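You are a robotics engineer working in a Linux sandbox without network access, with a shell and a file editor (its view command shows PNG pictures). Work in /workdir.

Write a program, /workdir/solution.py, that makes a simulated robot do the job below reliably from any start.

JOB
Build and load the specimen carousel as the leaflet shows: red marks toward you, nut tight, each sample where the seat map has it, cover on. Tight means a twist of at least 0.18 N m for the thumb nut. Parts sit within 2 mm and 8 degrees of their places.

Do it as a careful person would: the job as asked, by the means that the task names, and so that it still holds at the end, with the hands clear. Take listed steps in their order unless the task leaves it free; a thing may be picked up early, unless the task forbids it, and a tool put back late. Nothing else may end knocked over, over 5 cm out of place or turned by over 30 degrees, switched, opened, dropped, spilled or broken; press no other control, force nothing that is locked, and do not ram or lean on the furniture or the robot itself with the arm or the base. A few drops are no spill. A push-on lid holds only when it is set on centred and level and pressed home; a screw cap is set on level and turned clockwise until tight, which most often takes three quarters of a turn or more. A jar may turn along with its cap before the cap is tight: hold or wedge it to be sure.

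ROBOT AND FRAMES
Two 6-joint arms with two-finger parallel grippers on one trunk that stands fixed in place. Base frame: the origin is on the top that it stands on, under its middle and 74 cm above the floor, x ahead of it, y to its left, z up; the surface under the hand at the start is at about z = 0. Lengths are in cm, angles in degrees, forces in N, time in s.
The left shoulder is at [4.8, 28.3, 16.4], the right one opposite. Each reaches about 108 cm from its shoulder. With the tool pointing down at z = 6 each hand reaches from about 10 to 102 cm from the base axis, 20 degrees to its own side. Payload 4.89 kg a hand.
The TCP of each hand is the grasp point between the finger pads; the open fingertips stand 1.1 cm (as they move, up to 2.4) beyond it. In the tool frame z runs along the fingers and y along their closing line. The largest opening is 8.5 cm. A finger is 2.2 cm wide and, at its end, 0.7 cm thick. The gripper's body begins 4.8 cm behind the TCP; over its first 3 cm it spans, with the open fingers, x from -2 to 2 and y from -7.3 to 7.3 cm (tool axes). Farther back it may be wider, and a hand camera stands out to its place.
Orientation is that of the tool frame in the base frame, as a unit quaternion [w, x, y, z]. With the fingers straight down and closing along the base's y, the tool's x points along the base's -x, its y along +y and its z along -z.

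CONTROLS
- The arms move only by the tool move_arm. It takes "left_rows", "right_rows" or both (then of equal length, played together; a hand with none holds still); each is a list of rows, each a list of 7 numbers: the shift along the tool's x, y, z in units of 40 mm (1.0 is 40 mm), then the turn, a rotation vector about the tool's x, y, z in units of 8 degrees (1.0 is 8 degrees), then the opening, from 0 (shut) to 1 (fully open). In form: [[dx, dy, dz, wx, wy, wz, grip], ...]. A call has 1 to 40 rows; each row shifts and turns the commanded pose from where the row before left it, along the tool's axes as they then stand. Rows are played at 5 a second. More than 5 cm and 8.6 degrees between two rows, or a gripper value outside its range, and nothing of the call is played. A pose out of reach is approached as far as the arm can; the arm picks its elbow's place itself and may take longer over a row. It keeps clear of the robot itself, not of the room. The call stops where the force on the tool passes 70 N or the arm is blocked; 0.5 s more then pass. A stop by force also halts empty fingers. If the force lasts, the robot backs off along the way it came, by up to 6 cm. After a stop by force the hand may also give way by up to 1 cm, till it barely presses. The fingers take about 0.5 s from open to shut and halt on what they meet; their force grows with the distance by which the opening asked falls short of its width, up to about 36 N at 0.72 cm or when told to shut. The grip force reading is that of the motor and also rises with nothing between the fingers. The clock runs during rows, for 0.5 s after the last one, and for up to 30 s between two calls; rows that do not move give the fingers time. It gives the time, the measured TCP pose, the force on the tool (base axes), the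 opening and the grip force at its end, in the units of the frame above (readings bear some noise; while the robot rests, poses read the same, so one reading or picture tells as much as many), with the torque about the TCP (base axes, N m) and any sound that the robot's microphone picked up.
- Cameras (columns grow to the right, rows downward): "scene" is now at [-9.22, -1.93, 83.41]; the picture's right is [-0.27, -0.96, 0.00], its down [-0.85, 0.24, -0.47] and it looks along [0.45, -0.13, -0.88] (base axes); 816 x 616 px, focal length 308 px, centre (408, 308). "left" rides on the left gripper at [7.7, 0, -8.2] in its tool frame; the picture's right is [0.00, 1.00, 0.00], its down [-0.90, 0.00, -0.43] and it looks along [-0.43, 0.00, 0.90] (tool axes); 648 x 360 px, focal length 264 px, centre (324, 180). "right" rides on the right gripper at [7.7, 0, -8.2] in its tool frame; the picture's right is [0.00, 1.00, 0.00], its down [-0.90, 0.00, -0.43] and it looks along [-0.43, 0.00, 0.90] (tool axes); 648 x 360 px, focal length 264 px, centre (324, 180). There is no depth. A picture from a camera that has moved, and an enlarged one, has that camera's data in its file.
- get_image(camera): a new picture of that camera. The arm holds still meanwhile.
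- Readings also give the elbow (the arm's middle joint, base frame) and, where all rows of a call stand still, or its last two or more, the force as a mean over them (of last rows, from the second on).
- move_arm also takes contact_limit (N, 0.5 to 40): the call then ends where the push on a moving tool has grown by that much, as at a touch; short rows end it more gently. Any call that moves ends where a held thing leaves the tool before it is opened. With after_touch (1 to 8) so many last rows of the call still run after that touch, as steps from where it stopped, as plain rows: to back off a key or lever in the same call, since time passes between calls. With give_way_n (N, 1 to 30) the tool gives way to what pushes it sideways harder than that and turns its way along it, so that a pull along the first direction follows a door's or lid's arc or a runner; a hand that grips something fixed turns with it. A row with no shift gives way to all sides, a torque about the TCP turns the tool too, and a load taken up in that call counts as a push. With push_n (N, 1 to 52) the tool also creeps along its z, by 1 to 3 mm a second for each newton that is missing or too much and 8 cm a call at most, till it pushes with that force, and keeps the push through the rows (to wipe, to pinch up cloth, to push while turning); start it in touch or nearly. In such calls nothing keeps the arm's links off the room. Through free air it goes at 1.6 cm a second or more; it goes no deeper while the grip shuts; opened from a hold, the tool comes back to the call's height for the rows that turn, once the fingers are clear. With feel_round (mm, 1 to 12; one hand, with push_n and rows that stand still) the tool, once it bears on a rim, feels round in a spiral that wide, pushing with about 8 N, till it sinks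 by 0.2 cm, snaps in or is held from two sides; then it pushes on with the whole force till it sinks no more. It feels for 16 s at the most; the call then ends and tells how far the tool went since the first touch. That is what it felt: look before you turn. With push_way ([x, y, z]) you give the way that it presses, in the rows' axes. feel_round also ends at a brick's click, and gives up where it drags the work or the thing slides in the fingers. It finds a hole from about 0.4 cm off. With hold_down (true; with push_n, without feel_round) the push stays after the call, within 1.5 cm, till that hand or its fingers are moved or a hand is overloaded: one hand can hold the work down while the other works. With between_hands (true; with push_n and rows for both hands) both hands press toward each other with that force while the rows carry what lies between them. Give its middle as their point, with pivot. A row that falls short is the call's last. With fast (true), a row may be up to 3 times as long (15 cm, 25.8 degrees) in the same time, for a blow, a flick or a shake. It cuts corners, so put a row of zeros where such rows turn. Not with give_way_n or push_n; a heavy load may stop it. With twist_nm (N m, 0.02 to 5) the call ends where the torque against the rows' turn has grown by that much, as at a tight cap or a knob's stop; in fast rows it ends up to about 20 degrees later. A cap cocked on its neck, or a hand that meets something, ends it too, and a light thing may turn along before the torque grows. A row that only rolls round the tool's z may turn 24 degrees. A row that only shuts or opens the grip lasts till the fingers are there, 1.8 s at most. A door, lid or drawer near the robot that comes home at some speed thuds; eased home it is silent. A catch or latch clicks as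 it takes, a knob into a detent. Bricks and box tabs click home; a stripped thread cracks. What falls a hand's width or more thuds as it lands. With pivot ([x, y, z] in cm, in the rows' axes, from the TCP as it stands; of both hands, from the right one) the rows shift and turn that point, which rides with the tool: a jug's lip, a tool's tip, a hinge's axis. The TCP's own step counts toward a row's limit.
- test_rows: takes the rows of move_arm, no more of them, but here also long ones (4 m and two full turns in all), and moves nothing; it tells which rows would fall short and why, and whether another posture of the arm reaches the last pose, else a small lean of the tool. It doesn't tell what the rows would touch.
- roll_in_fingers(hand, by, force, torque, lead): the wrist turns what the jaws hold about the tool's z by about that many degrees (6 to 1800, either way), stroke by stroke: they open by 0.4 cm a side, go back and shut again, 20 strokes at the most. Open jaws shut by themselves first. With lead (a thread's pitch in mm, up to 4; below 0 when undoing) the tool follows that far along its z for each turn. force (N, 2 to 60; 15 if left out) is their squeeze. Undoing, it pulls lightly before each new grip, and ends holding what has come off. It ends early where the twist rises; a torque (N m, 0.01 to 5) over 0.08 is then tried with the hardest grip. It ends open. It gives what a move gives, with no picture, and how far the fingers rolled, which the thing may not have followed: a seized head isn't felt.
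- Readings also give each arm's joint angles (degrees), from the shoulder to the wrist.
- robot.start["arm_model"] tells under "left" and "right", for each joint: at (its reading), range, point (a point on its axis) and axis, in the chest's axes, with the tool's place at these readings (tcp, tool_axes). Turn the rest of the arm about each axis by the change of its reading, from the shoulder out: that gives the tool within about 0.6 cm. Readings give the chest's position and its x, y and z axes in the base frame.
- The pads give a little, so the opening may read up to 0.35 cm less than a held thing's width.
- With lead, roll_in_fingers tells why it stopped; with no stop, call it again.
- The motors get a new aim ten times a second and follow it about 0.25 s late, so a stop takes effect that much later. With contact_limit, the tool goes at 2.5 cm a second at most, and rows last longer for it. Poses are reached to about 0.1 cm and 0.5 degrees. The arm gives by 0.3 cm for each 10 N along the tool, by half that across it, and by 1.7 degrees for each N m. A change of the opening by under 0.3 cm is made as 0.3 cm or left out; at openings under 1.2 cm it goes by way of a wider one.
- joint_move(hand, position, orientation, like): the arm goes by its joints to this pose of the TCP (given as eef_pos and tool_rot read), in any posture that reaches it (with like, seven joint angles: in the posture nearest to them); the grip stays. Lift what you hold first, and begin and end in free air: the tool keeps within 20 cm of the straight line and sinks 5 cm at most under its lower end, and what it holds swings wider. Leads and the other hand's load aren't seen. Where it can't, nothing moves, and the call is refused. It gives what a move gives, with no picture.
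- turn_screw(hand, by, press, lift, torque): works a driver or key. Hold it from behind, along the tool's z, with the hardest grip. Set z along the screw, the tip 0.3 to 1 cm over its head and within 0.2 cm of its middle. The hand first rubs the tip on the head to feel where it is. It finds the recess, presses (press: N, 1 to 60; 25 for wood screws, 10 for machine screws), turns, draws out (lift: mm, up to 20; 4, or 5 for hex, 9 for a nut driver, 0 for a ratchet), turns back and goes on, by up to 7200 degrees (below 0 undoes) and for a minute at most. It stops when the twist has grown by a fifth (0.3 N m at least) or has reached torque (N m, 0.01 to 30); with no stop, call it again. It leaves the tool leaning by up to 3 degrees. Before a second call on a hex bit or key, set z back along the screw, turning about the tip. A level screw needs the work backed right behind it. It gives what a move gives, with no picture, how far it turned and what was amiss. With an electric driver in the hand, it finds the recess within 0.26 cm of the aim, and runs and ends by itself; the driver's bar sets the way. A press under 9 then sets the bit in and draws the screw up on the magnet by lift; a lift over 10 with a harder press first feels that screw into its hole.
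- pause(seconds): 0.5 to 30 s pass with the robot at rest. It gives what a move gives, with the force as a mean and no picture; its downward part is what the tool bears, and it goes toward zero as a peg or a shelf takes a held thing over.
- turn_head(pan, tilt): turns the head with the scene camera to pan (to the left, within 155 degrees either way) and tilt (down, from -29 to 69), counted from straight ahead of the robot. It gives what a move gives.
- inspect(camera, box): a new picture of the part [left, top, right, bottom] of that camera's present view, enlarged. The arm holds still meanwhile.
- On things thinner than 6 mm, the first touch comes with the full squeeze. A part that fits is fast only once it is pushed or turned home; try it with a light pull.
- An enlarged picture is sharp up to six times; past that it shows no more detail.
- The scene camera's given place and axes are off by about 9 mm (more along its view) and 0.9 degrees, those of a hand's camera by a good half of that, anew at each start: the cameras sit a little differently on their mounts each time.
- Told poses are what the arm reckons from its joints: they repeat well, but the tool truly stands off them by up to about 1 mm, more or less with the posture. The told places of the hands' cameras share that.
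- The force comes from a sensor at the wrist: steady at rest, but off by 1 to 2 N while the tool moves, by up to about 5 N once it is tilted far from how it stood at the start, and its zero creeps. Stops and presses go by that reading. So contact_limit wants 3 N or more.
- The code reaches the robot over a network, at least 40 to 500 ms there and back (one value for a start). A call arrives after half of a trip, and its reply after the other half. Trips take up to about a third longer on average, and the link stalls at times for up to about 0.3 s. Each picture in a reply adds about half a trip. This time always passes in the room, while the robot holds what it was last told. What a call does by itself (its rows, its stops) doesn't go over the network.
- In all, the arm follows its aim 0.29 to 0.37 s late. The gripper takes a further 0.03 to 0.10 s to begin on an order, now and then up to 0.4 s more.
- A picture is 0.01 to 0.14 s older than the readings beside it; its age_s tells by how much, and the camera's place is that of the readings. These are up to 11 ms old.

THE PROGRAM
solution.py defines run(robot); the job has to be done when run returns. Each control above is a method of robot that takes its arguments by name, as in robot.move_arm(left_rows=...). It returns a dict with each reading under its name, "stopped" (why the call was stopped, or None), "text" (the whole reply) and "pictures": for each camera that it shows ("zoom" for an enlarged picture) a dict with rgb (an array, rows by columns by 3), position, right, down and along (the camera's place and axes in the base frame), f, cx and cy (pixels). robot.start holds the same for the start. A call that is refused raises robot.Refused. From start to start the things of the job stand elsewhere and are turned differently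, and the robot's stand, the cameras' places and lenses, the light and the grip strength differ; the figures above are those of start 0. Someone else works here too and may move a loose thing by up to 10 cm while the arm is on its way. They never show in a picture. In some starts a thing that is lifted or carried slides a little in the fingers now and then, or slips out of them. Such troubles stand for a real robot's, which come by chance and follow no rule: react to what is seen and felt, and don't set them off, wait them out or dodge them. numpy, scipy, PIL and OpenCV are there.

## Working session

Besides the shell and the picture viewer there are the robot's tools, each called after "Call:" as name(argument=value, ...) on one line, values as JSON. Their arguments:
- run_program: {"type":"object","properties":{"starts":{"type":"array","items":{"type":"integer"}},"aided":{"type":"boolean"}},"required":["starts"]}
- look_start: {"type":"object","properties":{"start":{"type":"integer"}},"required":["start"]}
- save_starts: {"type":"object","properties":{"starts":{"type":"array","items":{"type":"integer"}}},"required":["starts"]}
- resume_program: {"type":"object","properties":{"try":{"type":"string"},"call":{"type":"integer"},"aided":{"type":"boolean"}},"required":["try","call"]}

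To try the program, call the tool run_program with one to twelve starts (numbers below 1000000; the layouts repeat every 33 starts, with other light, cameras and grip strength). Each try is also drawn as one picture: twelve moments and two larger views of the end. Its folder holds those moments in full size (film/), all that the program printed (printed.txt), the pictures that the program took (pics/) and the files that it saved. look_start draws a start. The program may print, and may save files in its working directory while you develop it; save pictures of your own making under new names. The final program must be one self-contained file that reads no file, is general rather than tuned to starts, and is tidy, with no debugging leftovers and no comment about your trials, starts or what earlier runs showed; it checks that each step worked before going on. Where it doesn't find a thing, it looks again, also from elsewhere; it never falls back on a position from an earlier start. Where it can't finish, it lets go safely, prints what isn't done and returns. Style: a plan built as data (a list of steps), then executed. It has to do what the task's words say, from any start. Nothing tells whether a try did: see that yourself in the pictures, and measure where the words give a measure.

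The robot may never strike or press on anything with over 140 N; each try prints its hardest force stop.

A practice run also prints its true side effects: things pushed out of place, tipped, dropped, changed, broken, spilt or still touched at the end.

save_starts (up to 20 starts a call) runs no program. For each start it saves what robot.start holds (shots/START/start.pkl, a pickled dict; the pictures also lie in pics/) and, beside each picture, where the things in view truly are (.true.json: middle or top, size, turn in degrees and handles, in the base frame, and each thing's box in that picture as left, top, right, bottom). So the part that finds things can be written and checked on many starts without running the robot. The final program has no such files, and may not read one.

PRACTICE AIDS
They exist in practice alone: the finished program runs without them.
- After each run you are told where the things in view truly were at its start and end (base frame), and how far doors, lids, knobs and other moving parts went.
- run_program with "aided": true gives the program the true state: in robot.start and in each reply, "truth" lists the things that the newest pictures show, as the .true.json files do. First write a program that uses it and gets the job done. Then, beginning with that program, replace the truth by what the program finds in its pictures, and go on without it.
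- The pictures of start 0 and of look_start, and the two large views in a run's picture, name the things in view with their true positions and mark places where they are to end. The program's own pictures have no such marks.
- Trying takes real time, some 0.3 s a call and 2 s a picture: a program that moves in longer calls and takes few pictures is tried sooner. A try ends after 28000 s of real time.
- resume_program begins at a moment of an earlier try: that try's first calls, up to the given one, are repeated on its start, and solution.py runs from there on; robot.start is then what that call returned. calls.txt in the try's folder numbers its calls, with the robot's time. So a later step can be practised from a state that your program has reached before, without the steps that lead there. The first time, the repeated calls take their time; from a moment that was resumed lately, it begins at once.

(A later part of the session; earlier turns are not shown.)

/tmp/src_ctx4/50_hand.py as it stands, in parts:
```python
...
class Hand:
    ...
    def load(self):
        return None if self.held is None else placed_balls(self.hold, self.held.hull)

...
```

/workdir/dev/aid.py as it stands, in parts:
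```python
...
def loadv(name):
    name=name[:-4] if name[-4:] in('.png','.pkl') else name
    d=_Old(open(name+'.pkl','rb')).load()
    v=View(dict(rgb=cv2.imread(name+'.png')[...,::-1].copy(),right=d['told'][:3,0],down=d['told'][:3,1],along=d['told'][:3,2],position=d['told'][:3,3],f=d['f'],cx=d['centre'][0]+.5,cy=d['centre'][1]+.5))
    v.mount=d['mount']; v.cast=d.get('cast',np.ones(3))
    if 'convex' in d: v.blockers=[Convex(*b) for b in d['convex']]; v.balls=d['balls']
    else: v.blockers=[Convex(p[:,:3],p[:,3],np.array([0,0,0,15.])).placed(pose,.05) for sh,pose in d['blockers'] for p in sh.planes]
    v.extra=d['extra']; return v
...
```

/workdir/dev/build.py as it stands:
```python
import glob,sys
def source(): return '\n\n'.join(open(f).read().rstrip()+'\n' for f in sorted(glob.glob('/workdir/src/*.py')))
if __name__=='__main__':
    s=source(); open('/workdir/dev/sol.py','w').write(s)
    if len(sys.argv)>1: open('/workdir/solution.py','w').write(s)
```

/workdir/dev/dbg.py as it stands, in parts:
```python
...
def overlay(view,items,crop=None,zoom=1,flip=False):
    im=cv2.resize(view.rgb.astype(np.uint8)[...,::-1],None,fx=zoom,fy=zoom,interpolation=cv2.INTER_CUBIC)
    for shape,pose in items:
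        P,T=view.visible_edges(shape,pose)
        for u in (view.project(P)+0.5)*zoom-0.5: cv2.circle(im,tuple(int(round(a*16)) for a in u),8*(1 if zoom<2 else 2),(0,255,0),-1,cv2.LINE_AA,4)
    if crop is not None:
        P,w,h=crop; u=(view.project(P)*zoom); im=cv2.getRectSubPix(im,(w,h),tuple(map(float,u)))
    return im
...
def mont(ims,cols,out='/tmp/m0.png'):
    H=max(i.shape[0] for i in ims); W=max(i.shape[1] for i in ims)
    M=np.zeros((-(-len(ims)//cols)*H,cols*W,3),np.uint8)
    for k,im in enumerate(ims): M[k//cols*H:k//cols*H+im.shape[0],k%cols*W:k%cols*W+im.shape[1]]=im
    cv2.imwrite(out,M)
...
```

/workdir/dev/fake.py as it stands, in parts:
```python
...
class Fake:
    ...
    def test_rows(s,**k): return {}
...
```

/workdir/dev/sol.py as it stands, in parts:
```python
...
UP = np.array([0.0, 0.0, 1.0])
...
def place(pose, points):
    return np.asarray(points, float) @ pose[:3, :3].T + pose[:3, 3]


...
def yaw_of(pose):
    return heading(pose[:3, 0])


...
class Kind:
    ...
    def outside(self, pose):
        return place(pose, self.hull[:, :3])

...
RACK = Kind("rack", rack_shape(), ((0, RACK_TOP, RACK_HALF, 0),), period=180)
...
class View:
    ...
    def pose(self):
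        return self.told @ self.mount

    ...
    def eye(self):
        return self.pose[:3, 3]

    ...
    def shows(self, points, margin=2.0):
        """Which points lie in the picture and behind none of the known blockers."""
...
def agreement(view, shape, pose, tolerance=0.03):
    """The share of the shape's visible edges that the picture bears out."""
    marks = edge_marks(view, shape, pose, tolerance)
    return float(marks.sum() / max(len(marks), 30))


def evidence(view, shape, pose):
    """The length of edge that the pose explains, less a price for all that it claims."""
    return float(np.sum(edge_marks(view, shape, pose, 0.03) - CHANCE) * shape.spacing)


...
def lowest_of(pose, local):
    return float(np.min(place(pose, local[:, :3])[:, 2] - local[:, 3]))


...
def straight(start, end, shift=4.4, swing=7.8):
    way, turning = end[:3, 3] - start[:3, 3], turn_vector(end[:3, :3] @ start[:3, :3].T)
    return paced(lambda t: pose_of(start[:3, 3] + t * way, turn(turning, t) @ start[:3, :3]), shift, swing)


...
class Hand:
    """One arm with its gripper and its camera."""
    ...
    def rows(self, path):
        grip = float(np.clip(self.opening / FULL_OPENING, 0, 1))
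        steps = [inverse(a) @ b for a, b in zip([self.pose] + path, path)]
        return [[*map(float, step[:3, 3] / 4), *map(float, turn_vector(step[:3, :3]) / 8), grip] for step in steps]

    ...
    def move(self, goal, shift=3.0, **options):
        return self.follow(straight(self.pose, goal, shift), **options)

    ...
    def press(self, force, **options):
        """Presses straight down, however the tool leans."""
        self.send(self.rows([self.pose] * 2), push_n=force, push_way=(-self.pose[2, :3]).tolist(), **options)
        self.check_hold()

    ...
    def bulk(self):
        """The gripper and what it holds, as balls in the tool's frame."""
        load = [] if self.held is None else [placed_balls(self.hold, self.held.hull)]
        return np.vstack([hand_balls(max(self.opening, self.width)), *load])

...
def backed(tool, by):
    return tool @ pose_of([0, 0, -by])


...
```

```bash
cd /workdir/dev && python3 - <<'E'
from dbg import *
import pickle
W=pickle.load(open('/workdir/runs/050_start133/where.pkl','rb'))
for n in ('rack','seat map','leaflet'): print(n,W[n][:3,3].round(1),round(yaw_of(W[n])))
ims=[]
for n in ('v036_w','v037_w'):
    v=loadv(f'/workdir/runs/050_start133/{n}.pkl'); print(v.eye.round(0),v.shows(RACK.outside(W['rack'])),agreement(v,RACK.shape,W['rack']),evidence(v,RACK.shape,W['rack']))
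    ims.append(overlay(v,[(RACK.shape,W['rack'])],None,1))
mont(ims,2)
E
grep -n "def mont" -A8 dbg.py | head -12
```

```text
rack [53.2 16.6  0.1] 0
seat map [57.9 18.1  0. ] 0
leaflet [ 57.5 -19.4   0. ] 0
[26.  2. 33.] [False  True  True  True False False  True  True] 0.9143806510615609 17.746132461623848
[26.  2. 33.] [False  True  True  True False False  True  True] 0.9143806510615609 17.746132461623848
19:def mont(ims,cols,out='/tmp/m0.png'):
20-    H=max(i.shape[0] for i in ims); W=max(i.shape[1] for i in ims)
21-    M=np.zeros((-(-len(ims)//cols)*H,cols*W,3),np.uint8)
22-    for k,im in enumerate(ims): M[k//cols*H:k//cols*H+im.shape[0],k%cols*W:k%cols*W+im.shape[1]]=im
23-    cv2.imwrite(out,M)
24-def truth(s):
25-    T={}
26-    for c in ['scene','left','right']:
27-        for t in json.load(open(f'/workdir/shots/{s}/pics/000_{c}.true.json'))['things']: T[t['name']]=t
```

View /tmp/m0.png

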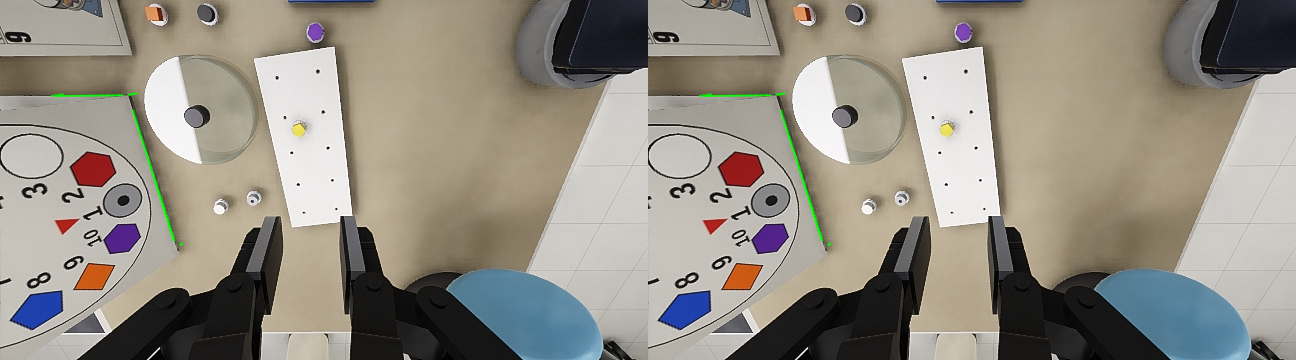

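```bash
cd /workdir && awk '$2>126 && $2<156' runs/050_start131/calls.txt | tr '\n' ';'; ls runs/050_start131/film | head -3; cat > solution.py <<'E'
import sys; sys.path.insert(0,'/workdir/dev'); sys.argv=sys.argv[:1]
from aid import *
def run(robot):
    L=Hand(robot,'left'); R=Hand(robot,'right'); L.opening=2
    print(R.pose[:3,3],R.width,L.pose[:3,3],L.pose[:3,2].round(2),L.pose[:3,1].round(2),place(L.pose,UP*2.43),L.force,L.joints)
    print(robot.test_rows(left_rows=L.rows(straight(L.pose,backed(L.pose,-4),1)))['text'][:400])
    L.move(backed(L.pose,-4)); print(L.pose[:3,3],L.force,lowest_of(L.pose,L.bulk()))
    for i in range(2): L.press(38,hold_down=True); print(L.pose[:3,3],L.force,L.stopped)
E
```

```text
74 126.6 s move_arm;75 126.7 s inspect;76 127.4 s test_rows;77 132.0 s move_arm;78 134.6 s move_arm;79 135.8 s move_arm;80 137.2 s move_arm;81 138.4 s move_arm;82 145.8 s move_arm;83 147.2 s move_arm;84 149.2 s move_arm;85 150.6 s move_arm;86 151.8 s move_arm;87 153.6 s move_arm;88 154.4 s test_rows;00_0s.png
01_55s.png
02_104s.png
```

```bash
cd /workdir; wc -l src/*.py
```

```text
    14 src/00_head.py
   193 src/10_geom.py
   229 src/20_shapes.py
   240 src/30_view.py
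   163 src/40_arm.py
   111 src/45_route.py
   109 src/50_hand.py
   113 src/55_cell.py
   124 src/65_plan_view.py
   202 src/70_find.py
    61 src/75_survey.py
   311 src/80_moves.py
   328 src/85_skills.py
    91 src/90_plan.py
  2289 total
```

```bash
cd /workdir; cat src/80_moves.py src/85_skills.py src/90_plan.py
```

```text
# ---------------------------------------------------------------- choosing a move

SPARES_TO_PICK, SPARE_TO_LET_GO = (1.1, 0.6), 0.6
HOVER, STEEPEST_LEAN, HIGHEST_DROP = 5.0, 44.0, 0.42
PITCHES = (0, -12, 12, -24, 24, -33, 33, -41, 41)
SIGHT_LINE = np.array([[7.7 * share, 0, 1.5 - (9.7 + HOVER) * share, 0.7] for share in np.linspace(0.15, 0.9, 9)])
WRIGGLE = [0, *[8, 16, 8, 0, -8, -16, -8, 0] * 4]
RACK_HOLES = [(x, 4.5 * y, RACK_TOP - PIN_TOP) for x in (-2.3, 2.3) for y in range(-2, 3)]


@dataclass(eq=False)
class Grip:
    tool: np.ndarray     # the tool's pose in the part's frame
    width: float
    pitch: float = 0.0   # how far the tool leans from the part's axis
    cost: float = 0.0
    lay: float = None    # the tool's lean for laying the part on the table, where it can't be stood upright
    play: float = 0.35   # how far the width may turn out otherwise
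    spare: float = 0.0   # how much wider the fingers open on their way to it

    def fingers(self, spare):
        return np.vstack([finger_balls(self.width), finger_balls(self.width + spare)])


@dataclass(eq=False)
class Place:
    pose: np.ndarray
    floor: float         # the level that the fingertips can't pass
    onto: Kind = None    # what takes the part up; None for the table
    cost: float = 0.0


@dataclass(eq=False)
class Move:
    hand: Hand
    kind: Kind
    grip: Grip
    place: Place


def backed(tool, by):
    return tool @ pose_of([0, 0, -by])


def twisted(tool, roll):
    return tool @ upright((0, 0, 0), roll)


def lean_of(tool):
    return 180 - tilt_of(tool)


def pinch(level, yaw, pitch, width, deeper=0.0, aside=0.0, cost=0.0, lay=None):
    """The grip whose fingertips reach so much deeper than the level on the part's axis."""
    rotation = tool_down(yaw, pitch)
    point = UP * level + rotation @ [aside, 0, deeper - finger_length(width)]
    return Grip(pose_of(point, rotation), width, pitch, cost + abs(aside) / 2, lay)


def standing_grips(kind, yaws):
    fit = FITS[kind]
    if kind.is_sample:
        return [pinch(fit.level, yaw, 0, fit.width, deeper, 0, cost) for yaw in yaws[0] + np.arange(0, 360, 6)
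                for deeper, cost in ((0.35, 0.0), (0.13, 0.5))] + [
            pinch(fit.level, yaw, pitch, fit.width, 0.2, aside, 0.6 + abs(pitch) / 20)
            for yaw in yaws for pitch in PITCHES for aside in (-0.5, 0, 0.5)]
    widths = {0: 5.4, 90: 4.6, 180: 5.4, 270: 4.6} if kind is SHUTTLE else dict.fromkeys(yaws, fit.width)
    return [pinch(fit.lowest + 0.22 + (1.1 - abs(pitch) / 90) * math.sin(math.radians(abs(pitch))), yaw, pitch, width,
                  0, -pitch / 90, abs(pitch) / 15) for yaw, width in widths.items() for pitch in PITCHES]


def tipping_grips(kind, tilt, yaws):
    """Grips on a thing that lies on its side or top, with which the hand can tip it over to its next rest."""
    fit, rest = FITS[kind], (110 if tilt > 140 else 43) if kind.is_sample else (100 if tilt > 140 else 15)
    return [pinch(fit.level, yaw, sign * (tilt - lean), fit.width, 0.2, aside, abs(lean - 33) / 30, sign * (tilt - lean - rest))
            for yaw in yaws for sign in (-1, 1) for lean in (24, 33, 41) for aside in (-0.7, -0.25, 0, 0.25, 0.7)]


def rough_grips(kind, pose, yaws):
    """Upright grips at any turn on a thing that lies aslant. They serve only to carry it to a freer spot."""
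    width = max(FITS[kind].width, 2.2)
    point = [*kind.middle(pose)[:2], kind.outside(pose)[:, 2].min() + 0.25 + finger_length(width)]
    return [Grip(inverse(pose) @ pose_of(point, tool_down(yaw)) @ pose_of([aside, 0, 0]), width, 90, 5 + abs(aside), 0, width - 1)
            for yaw in yaws for aside in (-0.6, 0, 0.6)]


def grips(kind, pose):
    """The grips that may serve for the part as it lies."""
    tilt, yaws = tilt_of(pose), heading(pose[2, :2]) + np.arange(0, 360, 15)
    rough = rough_grips(kind, pose, yaws) if kind in SMALL and tilt > 20 else []
    return rough + (tipping_grips(kind, tilt, yaws) if tilt > 65 else standing_grips(kind, yaws))


def joint_travel(first, last):
    return float(np.abs(first - last) @ [1, 1, 1, 0.3, 0.3, 0.5])


def arm_costs(space, *stages):
    """How awkward it is for the arm to pass through the stages, each a list of poses; infinite where it can't."""
    room = np.min([space.rooms(poses) for poses in stages], 0)
    costs = np.where(room > 0.4, np.maximum(0, 2.5 - room) / 2, np.inf)
    for index in np.flatnonzero(np.isfinite(costs)):
        slack = slack_of(joints_for(space.side, stages[0][index]))
        costs[index] += np.maximum(0, 1 - slack / [10, 10, 8, 15, 15, 25]).sum()
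    return costs


def picks(cell, kind, without=(), beside=()):
    """The ways to take the part, as triples of a cost, a hand and a grip, the best first."""
    pose = cell.where[kind]
    solids = cell.solids([kind, *without]) + list(beside)
    options = [grip for grip in grips(kind, pose) if lean_of(pose @ grip.tool) < STEEPEST_LEAN]
    found = []
    for width in {grip.width for grip in options}:
        group = [grip for grip in options if grip.width == width]
        tools = np.array([pose @ grip.tool for grip in group])
        wide, narrow = (np.min([clearances(solids, backed(tools, by), group[0].fingers(spare))
                                for by in (0, 1.5, 3, HOVER)], 0) for spare in SPARES_TO_PICK)
        tight = (wide < 0.3) & (narrow > wide + 0.1) & [grip.play < 0.5 for grip in group]
        for grip, spare in zip(group, np.take(SPARES_TO_PICK, tight)):
            grip.spare = spare
        room = np.where(tight, np.minimum(narrow, 0.3), wide)
        group, tools, room = list(compress(group, room > 0.12)), tools[room > 0.12], room[room > 0.12]
        if not group:
            continue
        low_view = np.maximum(0, 0.75 - tools[:, 2, :3] @ unit([7.7, 0, -10.5 - HOVER]))
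        costs = [grip.cost for grip in group] + 1.5 * np.maximum(0, 0.9 - room) + 5 * low_view
        costs += [4 * max(0.0, 0.2 - lowest_of(tool, finger_balls(width))) for tool in tools]
        costs += np.clip(2 * (0.2 - clearances(solids, tools, SIGHT_LINE)), 0, 1.5)
        for hand in cell.hands:
            space = Space(hand.side, GRIPPER_BODY, solids, cell.other(hand).balls()[:4])
            totals = costs + arm_costs(space, tools, backed(tools, HOVER))
            found += [(total + joint_travel(hand.joints, joints_for(hand.side, tool)) / 600, hand, grip)
                      for total, tool, grip in zip(totals, tools, group) if np.isfinite(total)]
    return sorted(((cost + cell.doubt(), hand, grip) for cost, hand, grip in found), key=lambda entry: entry[0])


def drop_of(place, grip):
    """How far above its place the part still is when the fingertips reach the floor."""
    return max(0.0, place.floor - lowest_of(place.pose @ grip.tool, finger_balls(grip.width)))


def best_place(cell, hand, kind, grip, places, start, without=()):
    """The cost of the best of the places for this grip, and that place."""
    places = [place for place in places if lean_of(place.pose @ grip.tool) < STEEPEST_LEAN]
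    drops = np.array([drop_of(place, grip) for place in places])
    if not places or drops.min() > HIGHEST_DROP:
        return np.inf, None
    solids = cell.solids([kind, *without])
    tools = np.array([lifted(place.pose @ grip.tool, drop + 0.12) for place, drop in zip(places, drops)])
    room = clearances(solids, tools, grip.fingers(SPARE_TO_LET_GO))
    costs = [place.cost for place in places] + 4 * np.maximum(0, 0.45 - room) + 3 * np.maximum(0, drops - 0.2)
    order = []
    for index in np.flatnonzero((room > 0.1) & (drops <= HIGHEST_DROP)):
        joints = joints_for(hand.side, tools[index])
        if joints is not None:
            order.append((costs[index] + joint_travel(start, joints) / 600, index))
    space = Space(hand.side, GRIPPER_BODY, solids, cell.other(hand).balls()[:4])
    best = np.inf, None
    for cost, index in sorted(order):
        if cost > best[0] - 0.1:
            break
        tool = tools[index]
        turns = [twisted(tool, roll) for roll in (-60, 60) if kind is NUT and places[index].onto]
        cost += arm_costs(space, [tool], [lookout(kind, places[index], tool)], *zip(turns))[0]
        best = min(best, (cost, places[index]), key=lambda entry: entry[0])
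    return best


def lookout(kind, place, tool):
    """Where the hand looks at its load and at the place before it sets the load down."""
    fit = FITS[kind]
    return lifted(tool, fit.above) @ pose_of([-fit.aside, 0, 0]) if place.onto else lifted(tool, 2)


def best_move(cell, kind, places_for, without=()):
    """The cheapest way to bring the part to one of the places that its grip allows, or None."""
    least, move, tried = np.inf, None, 0
    for cost, hand, grip in picks(cell, kind, without):
        tried += move is not None
        if cost > least - 0.25 or tried > 60:
            break
        start = joints_for(hand.side, cell.where[kind] @ grip.tool)
        more, place = best_place(cell, hand, kind, grip, places_for(grip), start, without)
        if cost + more < least:
            least, move = cost + more, Move(hand, kind, grip, place)
    return move


def seats(cell, kind):
    """For a grip, the part's places on the carousel."""
    onto = FITS[kind].onto
    seat = cell.where[onto] @ inverse(onto.seat) @ kind.seat
    places = [Place(pose, seat[2, 3] + PIN_TOP * kind.is_sample, onto) for pose in spun(seat, kind.period)]
    return lambda grip: [] if abs(grip.pitch) > FITS[kind].lean else places


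def free_spots(cell, kind, around):
    """Costs and points of clear places on the table, away from the stand."""
    stand = cell.where[STAND]
    points = grid(place(stand, [3, 2.5, 0]), (18, 36), 2, 1.0).reshape(-1, 3)
    tall = [solid for solid in cell.solids([kind]) if solid.top > 0] + [Solid.standing(stand, 0, 9, radius=9)]
    room = np.minimum(solid_gaps(tall, np.c_[points, np.full(len(points), kind.radius)]),
                      cdist(points[:, :2], SHOULDER[:2] * [[1, 1], [1, -1]]).min(1) - 18 - kind.radius)
    costs = np.where(room > 1.2, 0.25 * np.maximum(0, 8 - room) + cdist(points, [around])[:, 0] / 60, np.inf)
    found = []
    while len(found) < 6 and np.isfinite(costs.min()):
        point = points[costs.argmin()]
        found.append((costs.min(), point))
        costs[np.linalg.norm(points - point, axis=1) < 7] = np.inf
    return found


def rack_places(cell, kind):
    """The free holes in the rack that the turret won't overhang."""
    others = [solid for other in cell.loose() for solid in other.solids(cell.where[other])] + [TABLE]
    places = []
    for hole in RACK_HOLES if RACK in cell.where else ():
        pose = cell.where[RACK] @ pose_of(hole)
        distance = gap(pose[:3, 3], cell.where[STAND][:3, 3])
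        if distance > 12 and solid_gaps(others, np.array([[*kind.middle(pose) + 0.5 * UP, 2]]))[0] > 0:
            places += [Place(turned, pose[2, 3] + PIN_TOP, RACK, distance / 40) for turned in spun(pose, 30)]
    return places


def asides(cell, kind, around):
    """For a grip, the places where the part can wait. An upright sample waits in the rack."""
    spots, holes = free_spots(cell, kind, around), rack_places(cell, kind)

    def places_for(grip):
        if grip.lay is None and kind.is_sample:
            return holes
        rotations = [turn(UP, yaw) if grip.lay is None else tool_down(yaw, grip.lay) @ grip.tool[:3, :3].T
                     for yaw in range(0, 360, 30)]
        return [Place(kind.laid(rotation, point, 0.0), 0.0, None, cost) for cost, point in spots for rotation in rotations]

    return places_for


def move_aside(cell, kind):
    """A move that sets the part aside, or first a loose part that hems it in; None if there is none."""
    middle = kind.middle(cell.where[kind])
    near = sorted((other for other in cell.loose() if other is not kind),
                  key=lambda other: gap(other.middle(cell.where[other]), middle) - other.radius)
    for count in range(6):
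        move = best_move(cell, kind, asides(cell, kind, middle), near[:count])
        if move and count:
            other = near[count - 1]
            move = best_move(cell, other, asides(cell, other, 2 * other.middle(cell.where[other]) - middle))
        if move:
            return move
    return None


def move_toward_seat(cell, kind):
    return best_move(cell, kind, seats(cell, kind)) or move_aside(cell, kind)


def nearest_hole(cell, kind):
    return min(place(cell.where[RACK], RACK_HOLES), key=lambda hole: gap(hole, cell.where[kind][:3, 3]))


def is_jammed(cell, kind):
    """Whether the sample was found with its pin in the rack, but beside the holes."""
    pose = cell.where[kind]
    return (kind not in cell.handled and tilt_of(pose) < 5 and gap(nearest_hole(cell, kind), pose[:3, 3]) > 0.8
            and RACK.solids(cell.where[RACK])[0].distance(pose[None, :3, 3])[0] < -0.4)


def bearings_on_rack(cell, hand, tool, way):
    """Poses in which the other hand can hold the rack down while the tool pushes that way, the best in line first."""
    helper = cell.other(hand)
    points = place(cell.where[RACK], grid((0, 0), np.subtract(RACK_HALF, 1.2), 1.0, RACK_TOP + 0.3).reshape(-1, 3))
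    turns = [pose_of(rotation=tool_down(yaw, pitch)) for yaw in range(0, 360, 30) for pitch in (-36, -24, 24, 36)]
    turns = [backed(turned, finger_length(SURVEY_OPENING)) for turned in turns]
    turns = [lifted(turned, -lowest_of(turned, hand_balls(SURVEY_OPENING))) for turned in turns]
    busy = [backed(tool, HOVER), shifted(tool, unit(way)), twisted(tool, min(WRIGGLE)), twisted(tool, max(WRIGGLE))]
    space = Space(helper.side, hand_balls(SURVEY_OPENING), cell.solids([RACK]), cell.space(hand, hand_balls(3)).arm_balls(busy))
    for point in sorted(points, key=lambda point: abs(np.cross(way, point - tool[:3, 3])[2])):
        if gap(point, tool[:3, 3]) > 6:
            poses = np.array([shifted(turned, point) for turned in turns])
            costs = arm_costs(space, poses, backed(poses, 4))
            if np.isfinite(costs.min()):
                yield poses[costs.argmin()]


def move_to_loosen(cell, kind):
    """A grip on the jammed sample's crystal that closes toward the hole and leaves room for both hands, or None."""
    pose = cell.where[kind]
    way = (nearest_hole(cell, kind) - pose[:3, 3]) * [1, 1, 0]
    hands = cell.hands[::-1] if pose[1, 3] > cell.where[RACK][1, 3] else cell.hands
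    for slant, hand, side in product((0, 20, -20), hands, (-90, 90)):
        grip = pinch(DISC_TOP + 0.07, heading(way) - yaw_of(pose) + side + slant, 0, 1.4)
        grip.spare, tool = 1.4, pose @ grip.tool
        space = cell.space(hand, hand_balls(2), [kind], parked=True)
        if (space.room([twisted(tool, roll) for roll in set(WRIGGLE)]) > 0.3
                and next(bearings_on_rack(cell, hand, tool, way), None) is not None):
            return Move(hand, kind, grip, Place(shifted(pose, way), RACK_TOP, RACK))
    return None


def would_be_covered(cell, kind):
    """Whether the loaded turret would keep the hands from the part."""
< truncated lines 304-379 >
...before, 1.2)
    cell.lose(kind)
    if kind in SMALL:
        finding = Finding(cell, view, middle, 0.7)
        take_note(cell, [finding] * (finding.clarity > FAIR_FIT))
        return
    pose = settle(view, kind, before, 0.3)
    if cell.setbacks or agreement(view, kind.shape, pose) < least_fit(kind) + 0.05:
        note_large(cell, view, kind, middle, 1.2)
    else:
        cell.where[kind] = indexed(view, pose) if kind is TURRET else pose


def is_near(kind, pose, other, shift, swing):
    angle = np.linalg.norm(turn_vector(pose[:3, :3].T @ other[:3, :3]))
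    return np.linalg.norm(kind.middle(pose) - kind.middle(other)) < shift and angle < swing


# ---------------------------------------------------------------- handling the parts

NUT_PITCH, NUT_TORQUE, HOLDING_FORCE = 1.25, 0.25, 38


def approach(cell, move):
    """Brings the open fingers over the part and gives its pose; None if it lies otherwise than planned."""
    hand, kind, grip = move.hand, move.kind, move.grip
    planned = cell.where[kind]
    hand.opening = grip.width + grip.spare
    ahead = [planned @ grip.tool, move.place.pose @ grip.tool]
    hidden = clearances(cell.solids([kind]), ahead[:1], SIGHT_LINE)[0] < -0.3 or cell.setbacks % 3 == 2
    if hidden:
        cell.face(kind.outside(planned), 17 + kind.radius, [hand])
    else:
        cell.travel(hand, backed(ahead[0], HOVER), ahead)
    examine(cell, hand, kind)
    if kind not in cell.where:
        raise Trouble(f"the {kind.name} isn't where it was")
    seen = spun_like(cell.where[kind], planned, kind.period if move.place.onto or kind not in SMALL else 0)
    if not is_near(kind, seen, planned, 0.5, 7 if tilt_of(planned) < 20 else 14):
        return None
    if hidden:
        cell.travel(hand, backed(seen @ grip.tool, HOVER), ahead)
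    hand.move(backed(seen @ grip.tool, HOVER - 1))
    return seen


def shut_on(cell, move, pose):
    """Goes down on the part from just above and shuts the fingers on it."""
    hand, kind, grip = move.hand, move.kind, move.grip
    tool = pose @ grip.tool
    shallow = lowest_of(tool, finger_balls(grip.width)) < floor_at(cell, kind.middle(pose), kind)[0] + 0.15
    hand.move(lifted(tool, -0.2 if shallow else -0.05 * min(cell.setbacks, 3)), 0.5, contact_limit=8)
    if np.linalg.norm(hand.pose[:3, 3] - tool[:3, 3]) > 0.35:
        raise Trouble(f"the fingers met something on their way to the {kind.name}")
    hand.set_opening(0)
    if abs(hand.width - grip.width) > grip.play:
        raise Trouble(f"the fingers shut to {hand.width:.1f} cm on the {kind.name}")


def pick(cell, move, pose):
    hand, kind = move.hand, move.kind
    shut_on(cell, move, pose)
    hand.held, hand.hold = kind, inverse(hand.pose) @ pose
    del cell.where[kind]
    on_carousel = gap(hand.pose[:3, 3], cell.where[STAND][:3, 3]) < 2
    if not hand.move(lifted(hand.pose, FITS[kind].above if on_carousel else 1.8), 0.5, contact_limit=30):
        let_go(cell, hand, hand.force[2])
        raise Trouble(f"the {kind.name} didn't come up with the hand")
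    cell.handled.add(kind)


def lower(hand, tool, force):
    """Goes down toward the pose till the tool bears that force, and tells how far above the pose it is then."""
    hand.move(lifted(tool, -0.35), 0.3, contact_limit=force)
    return hand.pose[2, 3] - tool[2, 3]


def let_go(cell, hand, unloaded):
    """Eases off till the tool bears about what it did when unloaded, then opens the fingers and draws them away."""
    ease = 0.03 * (hand.force[2] - unloaded - 2)
    if ease > 0.1:
        hand.move(lifted(hand.pose, ease))
    cell.where[hand.held], hand.held = hand.pose @ hand.hold, None
    hand.set_opening(hand.width + SPARE_TO_LET_GO)
    hand.move(backed(hand.pose, 3), 1.5)


def as_seen(cell, hand, spot):
    """The place as this camera sees it from here, going by the part that takes the load up."""
    known = cell.where[spot.onto]
    seen = measure(cell, hand, spot.onto, known)
    if seen is None:
        if spot.onto is RACK:
            cell.lose(RACK)
        raise Trouble(f"the {spot.onto.name} doesn't show where it should")
    pose = seen @ inverse(known) @ spot.pose
    return Place(pose, spot.floor + pose[2, 3] - spot.pose[2, 3], spot.onto)


def engage(cell, hand, spot):
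    """Lowers the load till it has gone in; gives its place as seen, and the force from before it touched."""
    kind, fit = hand.held, FITS[hand.held]
    for _ in range(3):
        unloaded = hand.force[2]
        measure_hold(cell, hand)
        seen, grip = as_seen(cell, hand, spot), Grip(inverse(hand.hold), hand.width)
        tool, drop = seen.pose @ grip.tool, drop_of(seen, grip)
        room = clearances(cell.solids(), [lifted(spot.pose @ grip.tool, drop + 0.2)], grip.fingers(0.3))[0]
        if drop > HIGHEST_DROP + 0.1 or room < 0 or lean_of(tool) > (STEEPEST_LEAN + 8 if spot.onto is RACK else fit.lean):
            raise Trouble(f"the {kind.name} sits badly in the fingers")
        if fit.aside or not is_near(kind, hand.pose @ hand.hold, lifted(seen.pose, fit.above), 1, 4):
            hand.move(lifted(tool, fit.above))
        for height in (0.6, 0.25):
            hand.move(lifted(tool, fit.entry + height))
        height = lower(hand, lifted(tool, drop), 10) + drop
        for options in ({}, {"feel_round": 3}) if kind is not NUT else ():
            if height > max(fit.engaged * bool(options), drop + 0.15):
                hand.press(15, **options)
                height = hand.pose[2, 3] - tool[2, 3]
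        if height <= max(fit.engaged, drop + 0.15):
            return seen.pose, unloaded
        hand.move(lifted(hand.pose, fit.above - height + 0.3), 1.0)
        hand.move(lookout(kind, spot, tool))
    raise Trouble(f"the {kind.name} doesn't go in")


def screw_down(cell, hand):
    cell.where[NUT], hand.held = hand.pose @ hand.hold, None
    for _ in range(5):
        hand.read(hand.robot.roll_in_fingers(hand=hand.side, by=720, force=20, torque=NUT_TORQUE, lead=NUT_PITCH))
        hand.opening = hand.width
        if hand.width < FITS[NUT].width:
            raise Trouble("the thumb nut isn't between the fingers")
        if "torque asked" in (hand.stopped or ""):
            hand.move(backed(hand.pose, 3), 1.5)
            return
    raise Trouble("the thumb nut doesn't come tight")


def sits_at(cell, hand, kind, seat, seen, play=0.2):
    """Whether the picture shows the part at its seat, which this camera sees at seen. Notes where the part is."""
    pose = measure(cell, hand, kind, seen, 3)
    if pose is None:
        return False
    miss, sight = kind.middle(pose) - kind.middle(seen), unit(kind.middle(seen) - hand.view_from(hand.pose).eye)
    if kind in SMALL:
        miss -= 0.7 * (miss @ sight) * sight
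    pose = seat @ inverse(seen) @ pose
    sits = np.linalg.norm(miss) < play and tilt_of(pose) < 5 and is_near(kind, spun_like(pose, seat, kind.period), seat, 1, 7.5)
    cell.where[kind] = spun_like(seat, pose, 0) if sits else pose
    return sits


def sits_on_second_look(cell, hand, kind, spot):
    hand = cell.face(kind.outside(spot.pose), 16 + kind.radius, taken=[hand.view_from(hand.pose).eye])
    return sits_at(cell, hand, kind, spot.pose, as_seen(cell, hand, spot).pose)


def put(cell, hand, spot):
    kind, tool = hand.held, spot.pose @ inverse(hand.hold)
    cell.travel(hand, lookout(kind, spot, tool), [tool])
    if spot.onto is None:
        unloaded = hand.force[2]
        lower(hand, tool, 4)
        let_go(cell, hand, unloaded)
        return
    seen, unloaded = engage(cell, hand, spot)
    if kind is NUT:
        screw_down(cell, hand)
    else:
        let_go(cell, hand, unloaded)
    if not (sits_at(cell, hand, kind, spot.pose, seen) or sits_on_second_look(cell, hand, kind, spot)):
        raise Trouble(f"the {kind.name} doesn't sit right")
    if spot.onto is not RACK:
        cell.mounted.append(kind)


def carry(cell, move, pose):
    pick(cell, move, pose)
    put(cell, move.hand, move.place)


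def wriggle_free(hand, way):
    """Twists what the fingers hold to and fro and urges it along the way; tells whether a light pull has lifted it."""
    centred = hand.pose[:3, :3]
    for _ in range(10):
        tool, steps = pose_of(hand.pose[:3, 3], centred), np.linspace(0.05, 0.22, len(WRIGGLE))
        hand.move(tool)
        hand.follow([shifted(twisted(tool, roll), step * unit(way)) for roll, step in zip(WRIGGLE, steps)])
        if hand.move(lifted(hand.pose, 0.6), 0.3, contact_limit=8) or hand.width < 0.7:
            return hand.width > 0.7
    return False


def loosen(cell, move, pose):
    """Works a jammed sample toward the nearest hole while the other hand holds the rack down.

    The rack creeps along all the same, so it is drawn back by half the way if the sample is still fast.
    """
    hand, kind, helper, tool = move.hand, move.kind, cell.other(move.hand), pose @ move.grip.tool
    way = (as_seen(cell, hand, move.place).pose - pose)[:3, 3] * [1, 1, 0]
    helper.opening = SURVEY_OPENING
    holds = islice(bearings_on_rack(cell, hand, tool, way), 5)
    hold = next((hold for hold in holds if cell.drive(helper, backed(hold, 4))), None)
    if hold is None:
        raise Trouble("the other hand can't get at the rack")
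    shut_on(cell, move, pose)
    helper.move(hold)
    helper.press(HOLDING_FORCE, hold_down=True)
    free = wriggle_free(hand, way)
    helper.move(backed(helper.pose, HOVER), 1.0)
    if free:
        cell.handled.add(kind)
        hand.move(lifted(hand.pose, -0.5), 0.3, contact_limit=5)
    elif hand.width > 0.7:
        hand.move(shifted(hand.pose, (tool - hand.pose)[:3, 3] * [0.5, 0.5, 0]), 0.3, contact_limit=10)
    hand.set_opening(move.grip.width + move.grip.spare)
    hand.move(backed(hand.pose, HOVER), 1.5)
    cell.lose(RACK)
    cell.lose(kind)


def set_down(cell, hand):
    """Sets aside a load that is still in the hand: upright if that can be done, else as it hangs."""
    kind, places_for = hand.held, asides(cell, hand.held, hand.pose[:3, 3])
    for lay in (None, 0) if cell.setbacks < 4 else (0,):
        grip = Grip(inverse(hand.hold), hand.width, lay=lay)
        _, spot = best_place(cell, hand, kind, grip, places_for(grip), hand.joints)
        if spot:
            put(cell, hand, spot)
            return
    raise Trouble(f"no place to set the {kind.name} down")


def recover(cell):
    """After a setback: notes a lost load, opens empty fingers, and lifts a hand that is down among the things."""
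    for hand in cell.hands:
        if hand.held and hand.width < 0.7:
            cell.last_seen[hand.held], hand.held = hand.pose[:3, 3], None
        if hand.held is None and hand.opening == 0:
            hand.set_opening(max(SURVEY_OPENING, hand.width + SPARE_TO_LET_GO))
        if cell.space(hand).room([hand.pose]) < 1:
            hand.move(lifted(hand.pose, 4), 1.0, contact_limit=30)


def work_on(cell, kind, done, next_move, make=carry):
    """Moves the part, and whatever stands in its way, till done() holds."""
    for _ in range(14):
        loaded = [hand for hand in cell.hands if hand.held]
        if loaded:
            set_down(cell, loaded[0])
        elif cell.missing():
            explore(cell, cell.last_seen[cell.missing()[0]], (9, 9))
        elif done():
            return
        elif (move := next_move(cell, kind)) is None:
            examine(cell, cell.face(kind.outside(cell.where[kind]), 20 + kind.radius), kind)
            raise Trouble(f"no way to grip the {kind.name}")
        elif (pose := approach(cell, move)) is not None:
            make(cell, move, pose)
    raise Trouble(f"the {kind.name} can't be brought to its place")
# ---------------------------------------------------------------- the plan

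MOST_SETBACKS = 12


def loosen_samples(cell):
    """Frees the samples that are jammed in the rack, while there is still room for both hands."""
    for kind in SAMPLES:
        work_on(cell, kind, lambda: not is_jammed(cell, kind), move_to_loosen, loosen)


def clear_stand(cell):
    """Sets aside the parts that the turret would cover."""
    for kind in PARTS[PARTS.index(TURRET) + 1:]:
        work_on(cell, kind, lambda: not would_be_covered(cell, kind), move_aside)


def mount(cell, kind):
    work_on(cell, kind, lambda: kind in cell.mounted, move_toward_seat)


def check_seats(cell):
    """Looks at every sample once more, and seats anew any that has been disturbed."""
    for kind in SAMPLES:
        mount(cell, kind)
    hand = cell.face(TURRET.outside(cell.where[TURRET]), 19)
    spots = {kind: Place(cell.where[kind], 0.0, TURRET) for kind in SAMPLES}
    error = as_seen(cell, hand, Place(cell.where[TURRET], 0.0, TURRET)).pose - cell.where[TURRET]
    doubtful = [kind for kind, spot in spots.items()
                if not sits_at(cell, hand, kind, spot.pose, shifted(spot.pose, error[:3, 3]), 0.3)]
    cell.mounted = [kind for kind in cell.mounted if kind not in doubtful]
    for kind in doubtful:
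        if not sits_on_second_look(cell, hand, kind, spots[kind]):
            raise Trouble(f"the {kind.name} isn't in its seat")
        cell.mounted.append(kind)


def withdraw(cell):
    for hand in cell.hands:
        if hand.pose[2, 3] < 26:
            cell.reach(hand, lifted(hand.pose, 26 - hand.pose[2, 3])) or hand.move(backed(hand.pose, 5), contact_limit=15)


PLAN = [
    ("find the stand", survey),
    ("find the parts", find_parts),
    ("loosen jammed samples", loosen_samples),
    ("clear the stand", clear_stand),
    ("put the shuttle on the dowels", mount, SHUTTLE),
    ("put the sleeve on the post", mount, SLEEVE),
    ("put the turret on the post", mount, TURRET),
    ("screw the thumb nut tight", mount, NUT),
    *((f"put the {kind.name} in seat {seat}", mount, kind) for seat, kind in enumerate(SAMPLES, 1)),
    ("check the seats", check_seats),
    ("put the cover on", mount, COVER),
    ("take the hands clear", withdraw),
]


def carry_out(cell, action, *arguments):
    """Does one step, and takes it up again after each setback; tells whether it came to its end."""
    for cell.setbacks in range(MOST_SETBACKS):
        try:
            if cell.setbacks:
                recover(cell)
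            action(cell, *arguments)
            return True
        except cell.troubles as trouble:
            print(f"Setback: {trouble}")
    return False


def give_up(cell):
    """Sets down whatever is held and takes the hands clear, as far as that can be done."""
    with suppress(*cell.troubles):
        recover(cell)
        for hand in cell.hands:
            if hand.held:
                set_down(cell, hand)
    with suppress(*cell.troubles):
        withdraw(cell)


def run(robot):
    cell = Cell(robot)
    for index, (name, *step) in enumerate(PLAN):
        if not carry_out(cell, *step):
            give_up(cell)
            print("Not done: " + "; ".join(name for name, *_ in PLAN[index:]))
            return
        print(f"Done: {name}")
```

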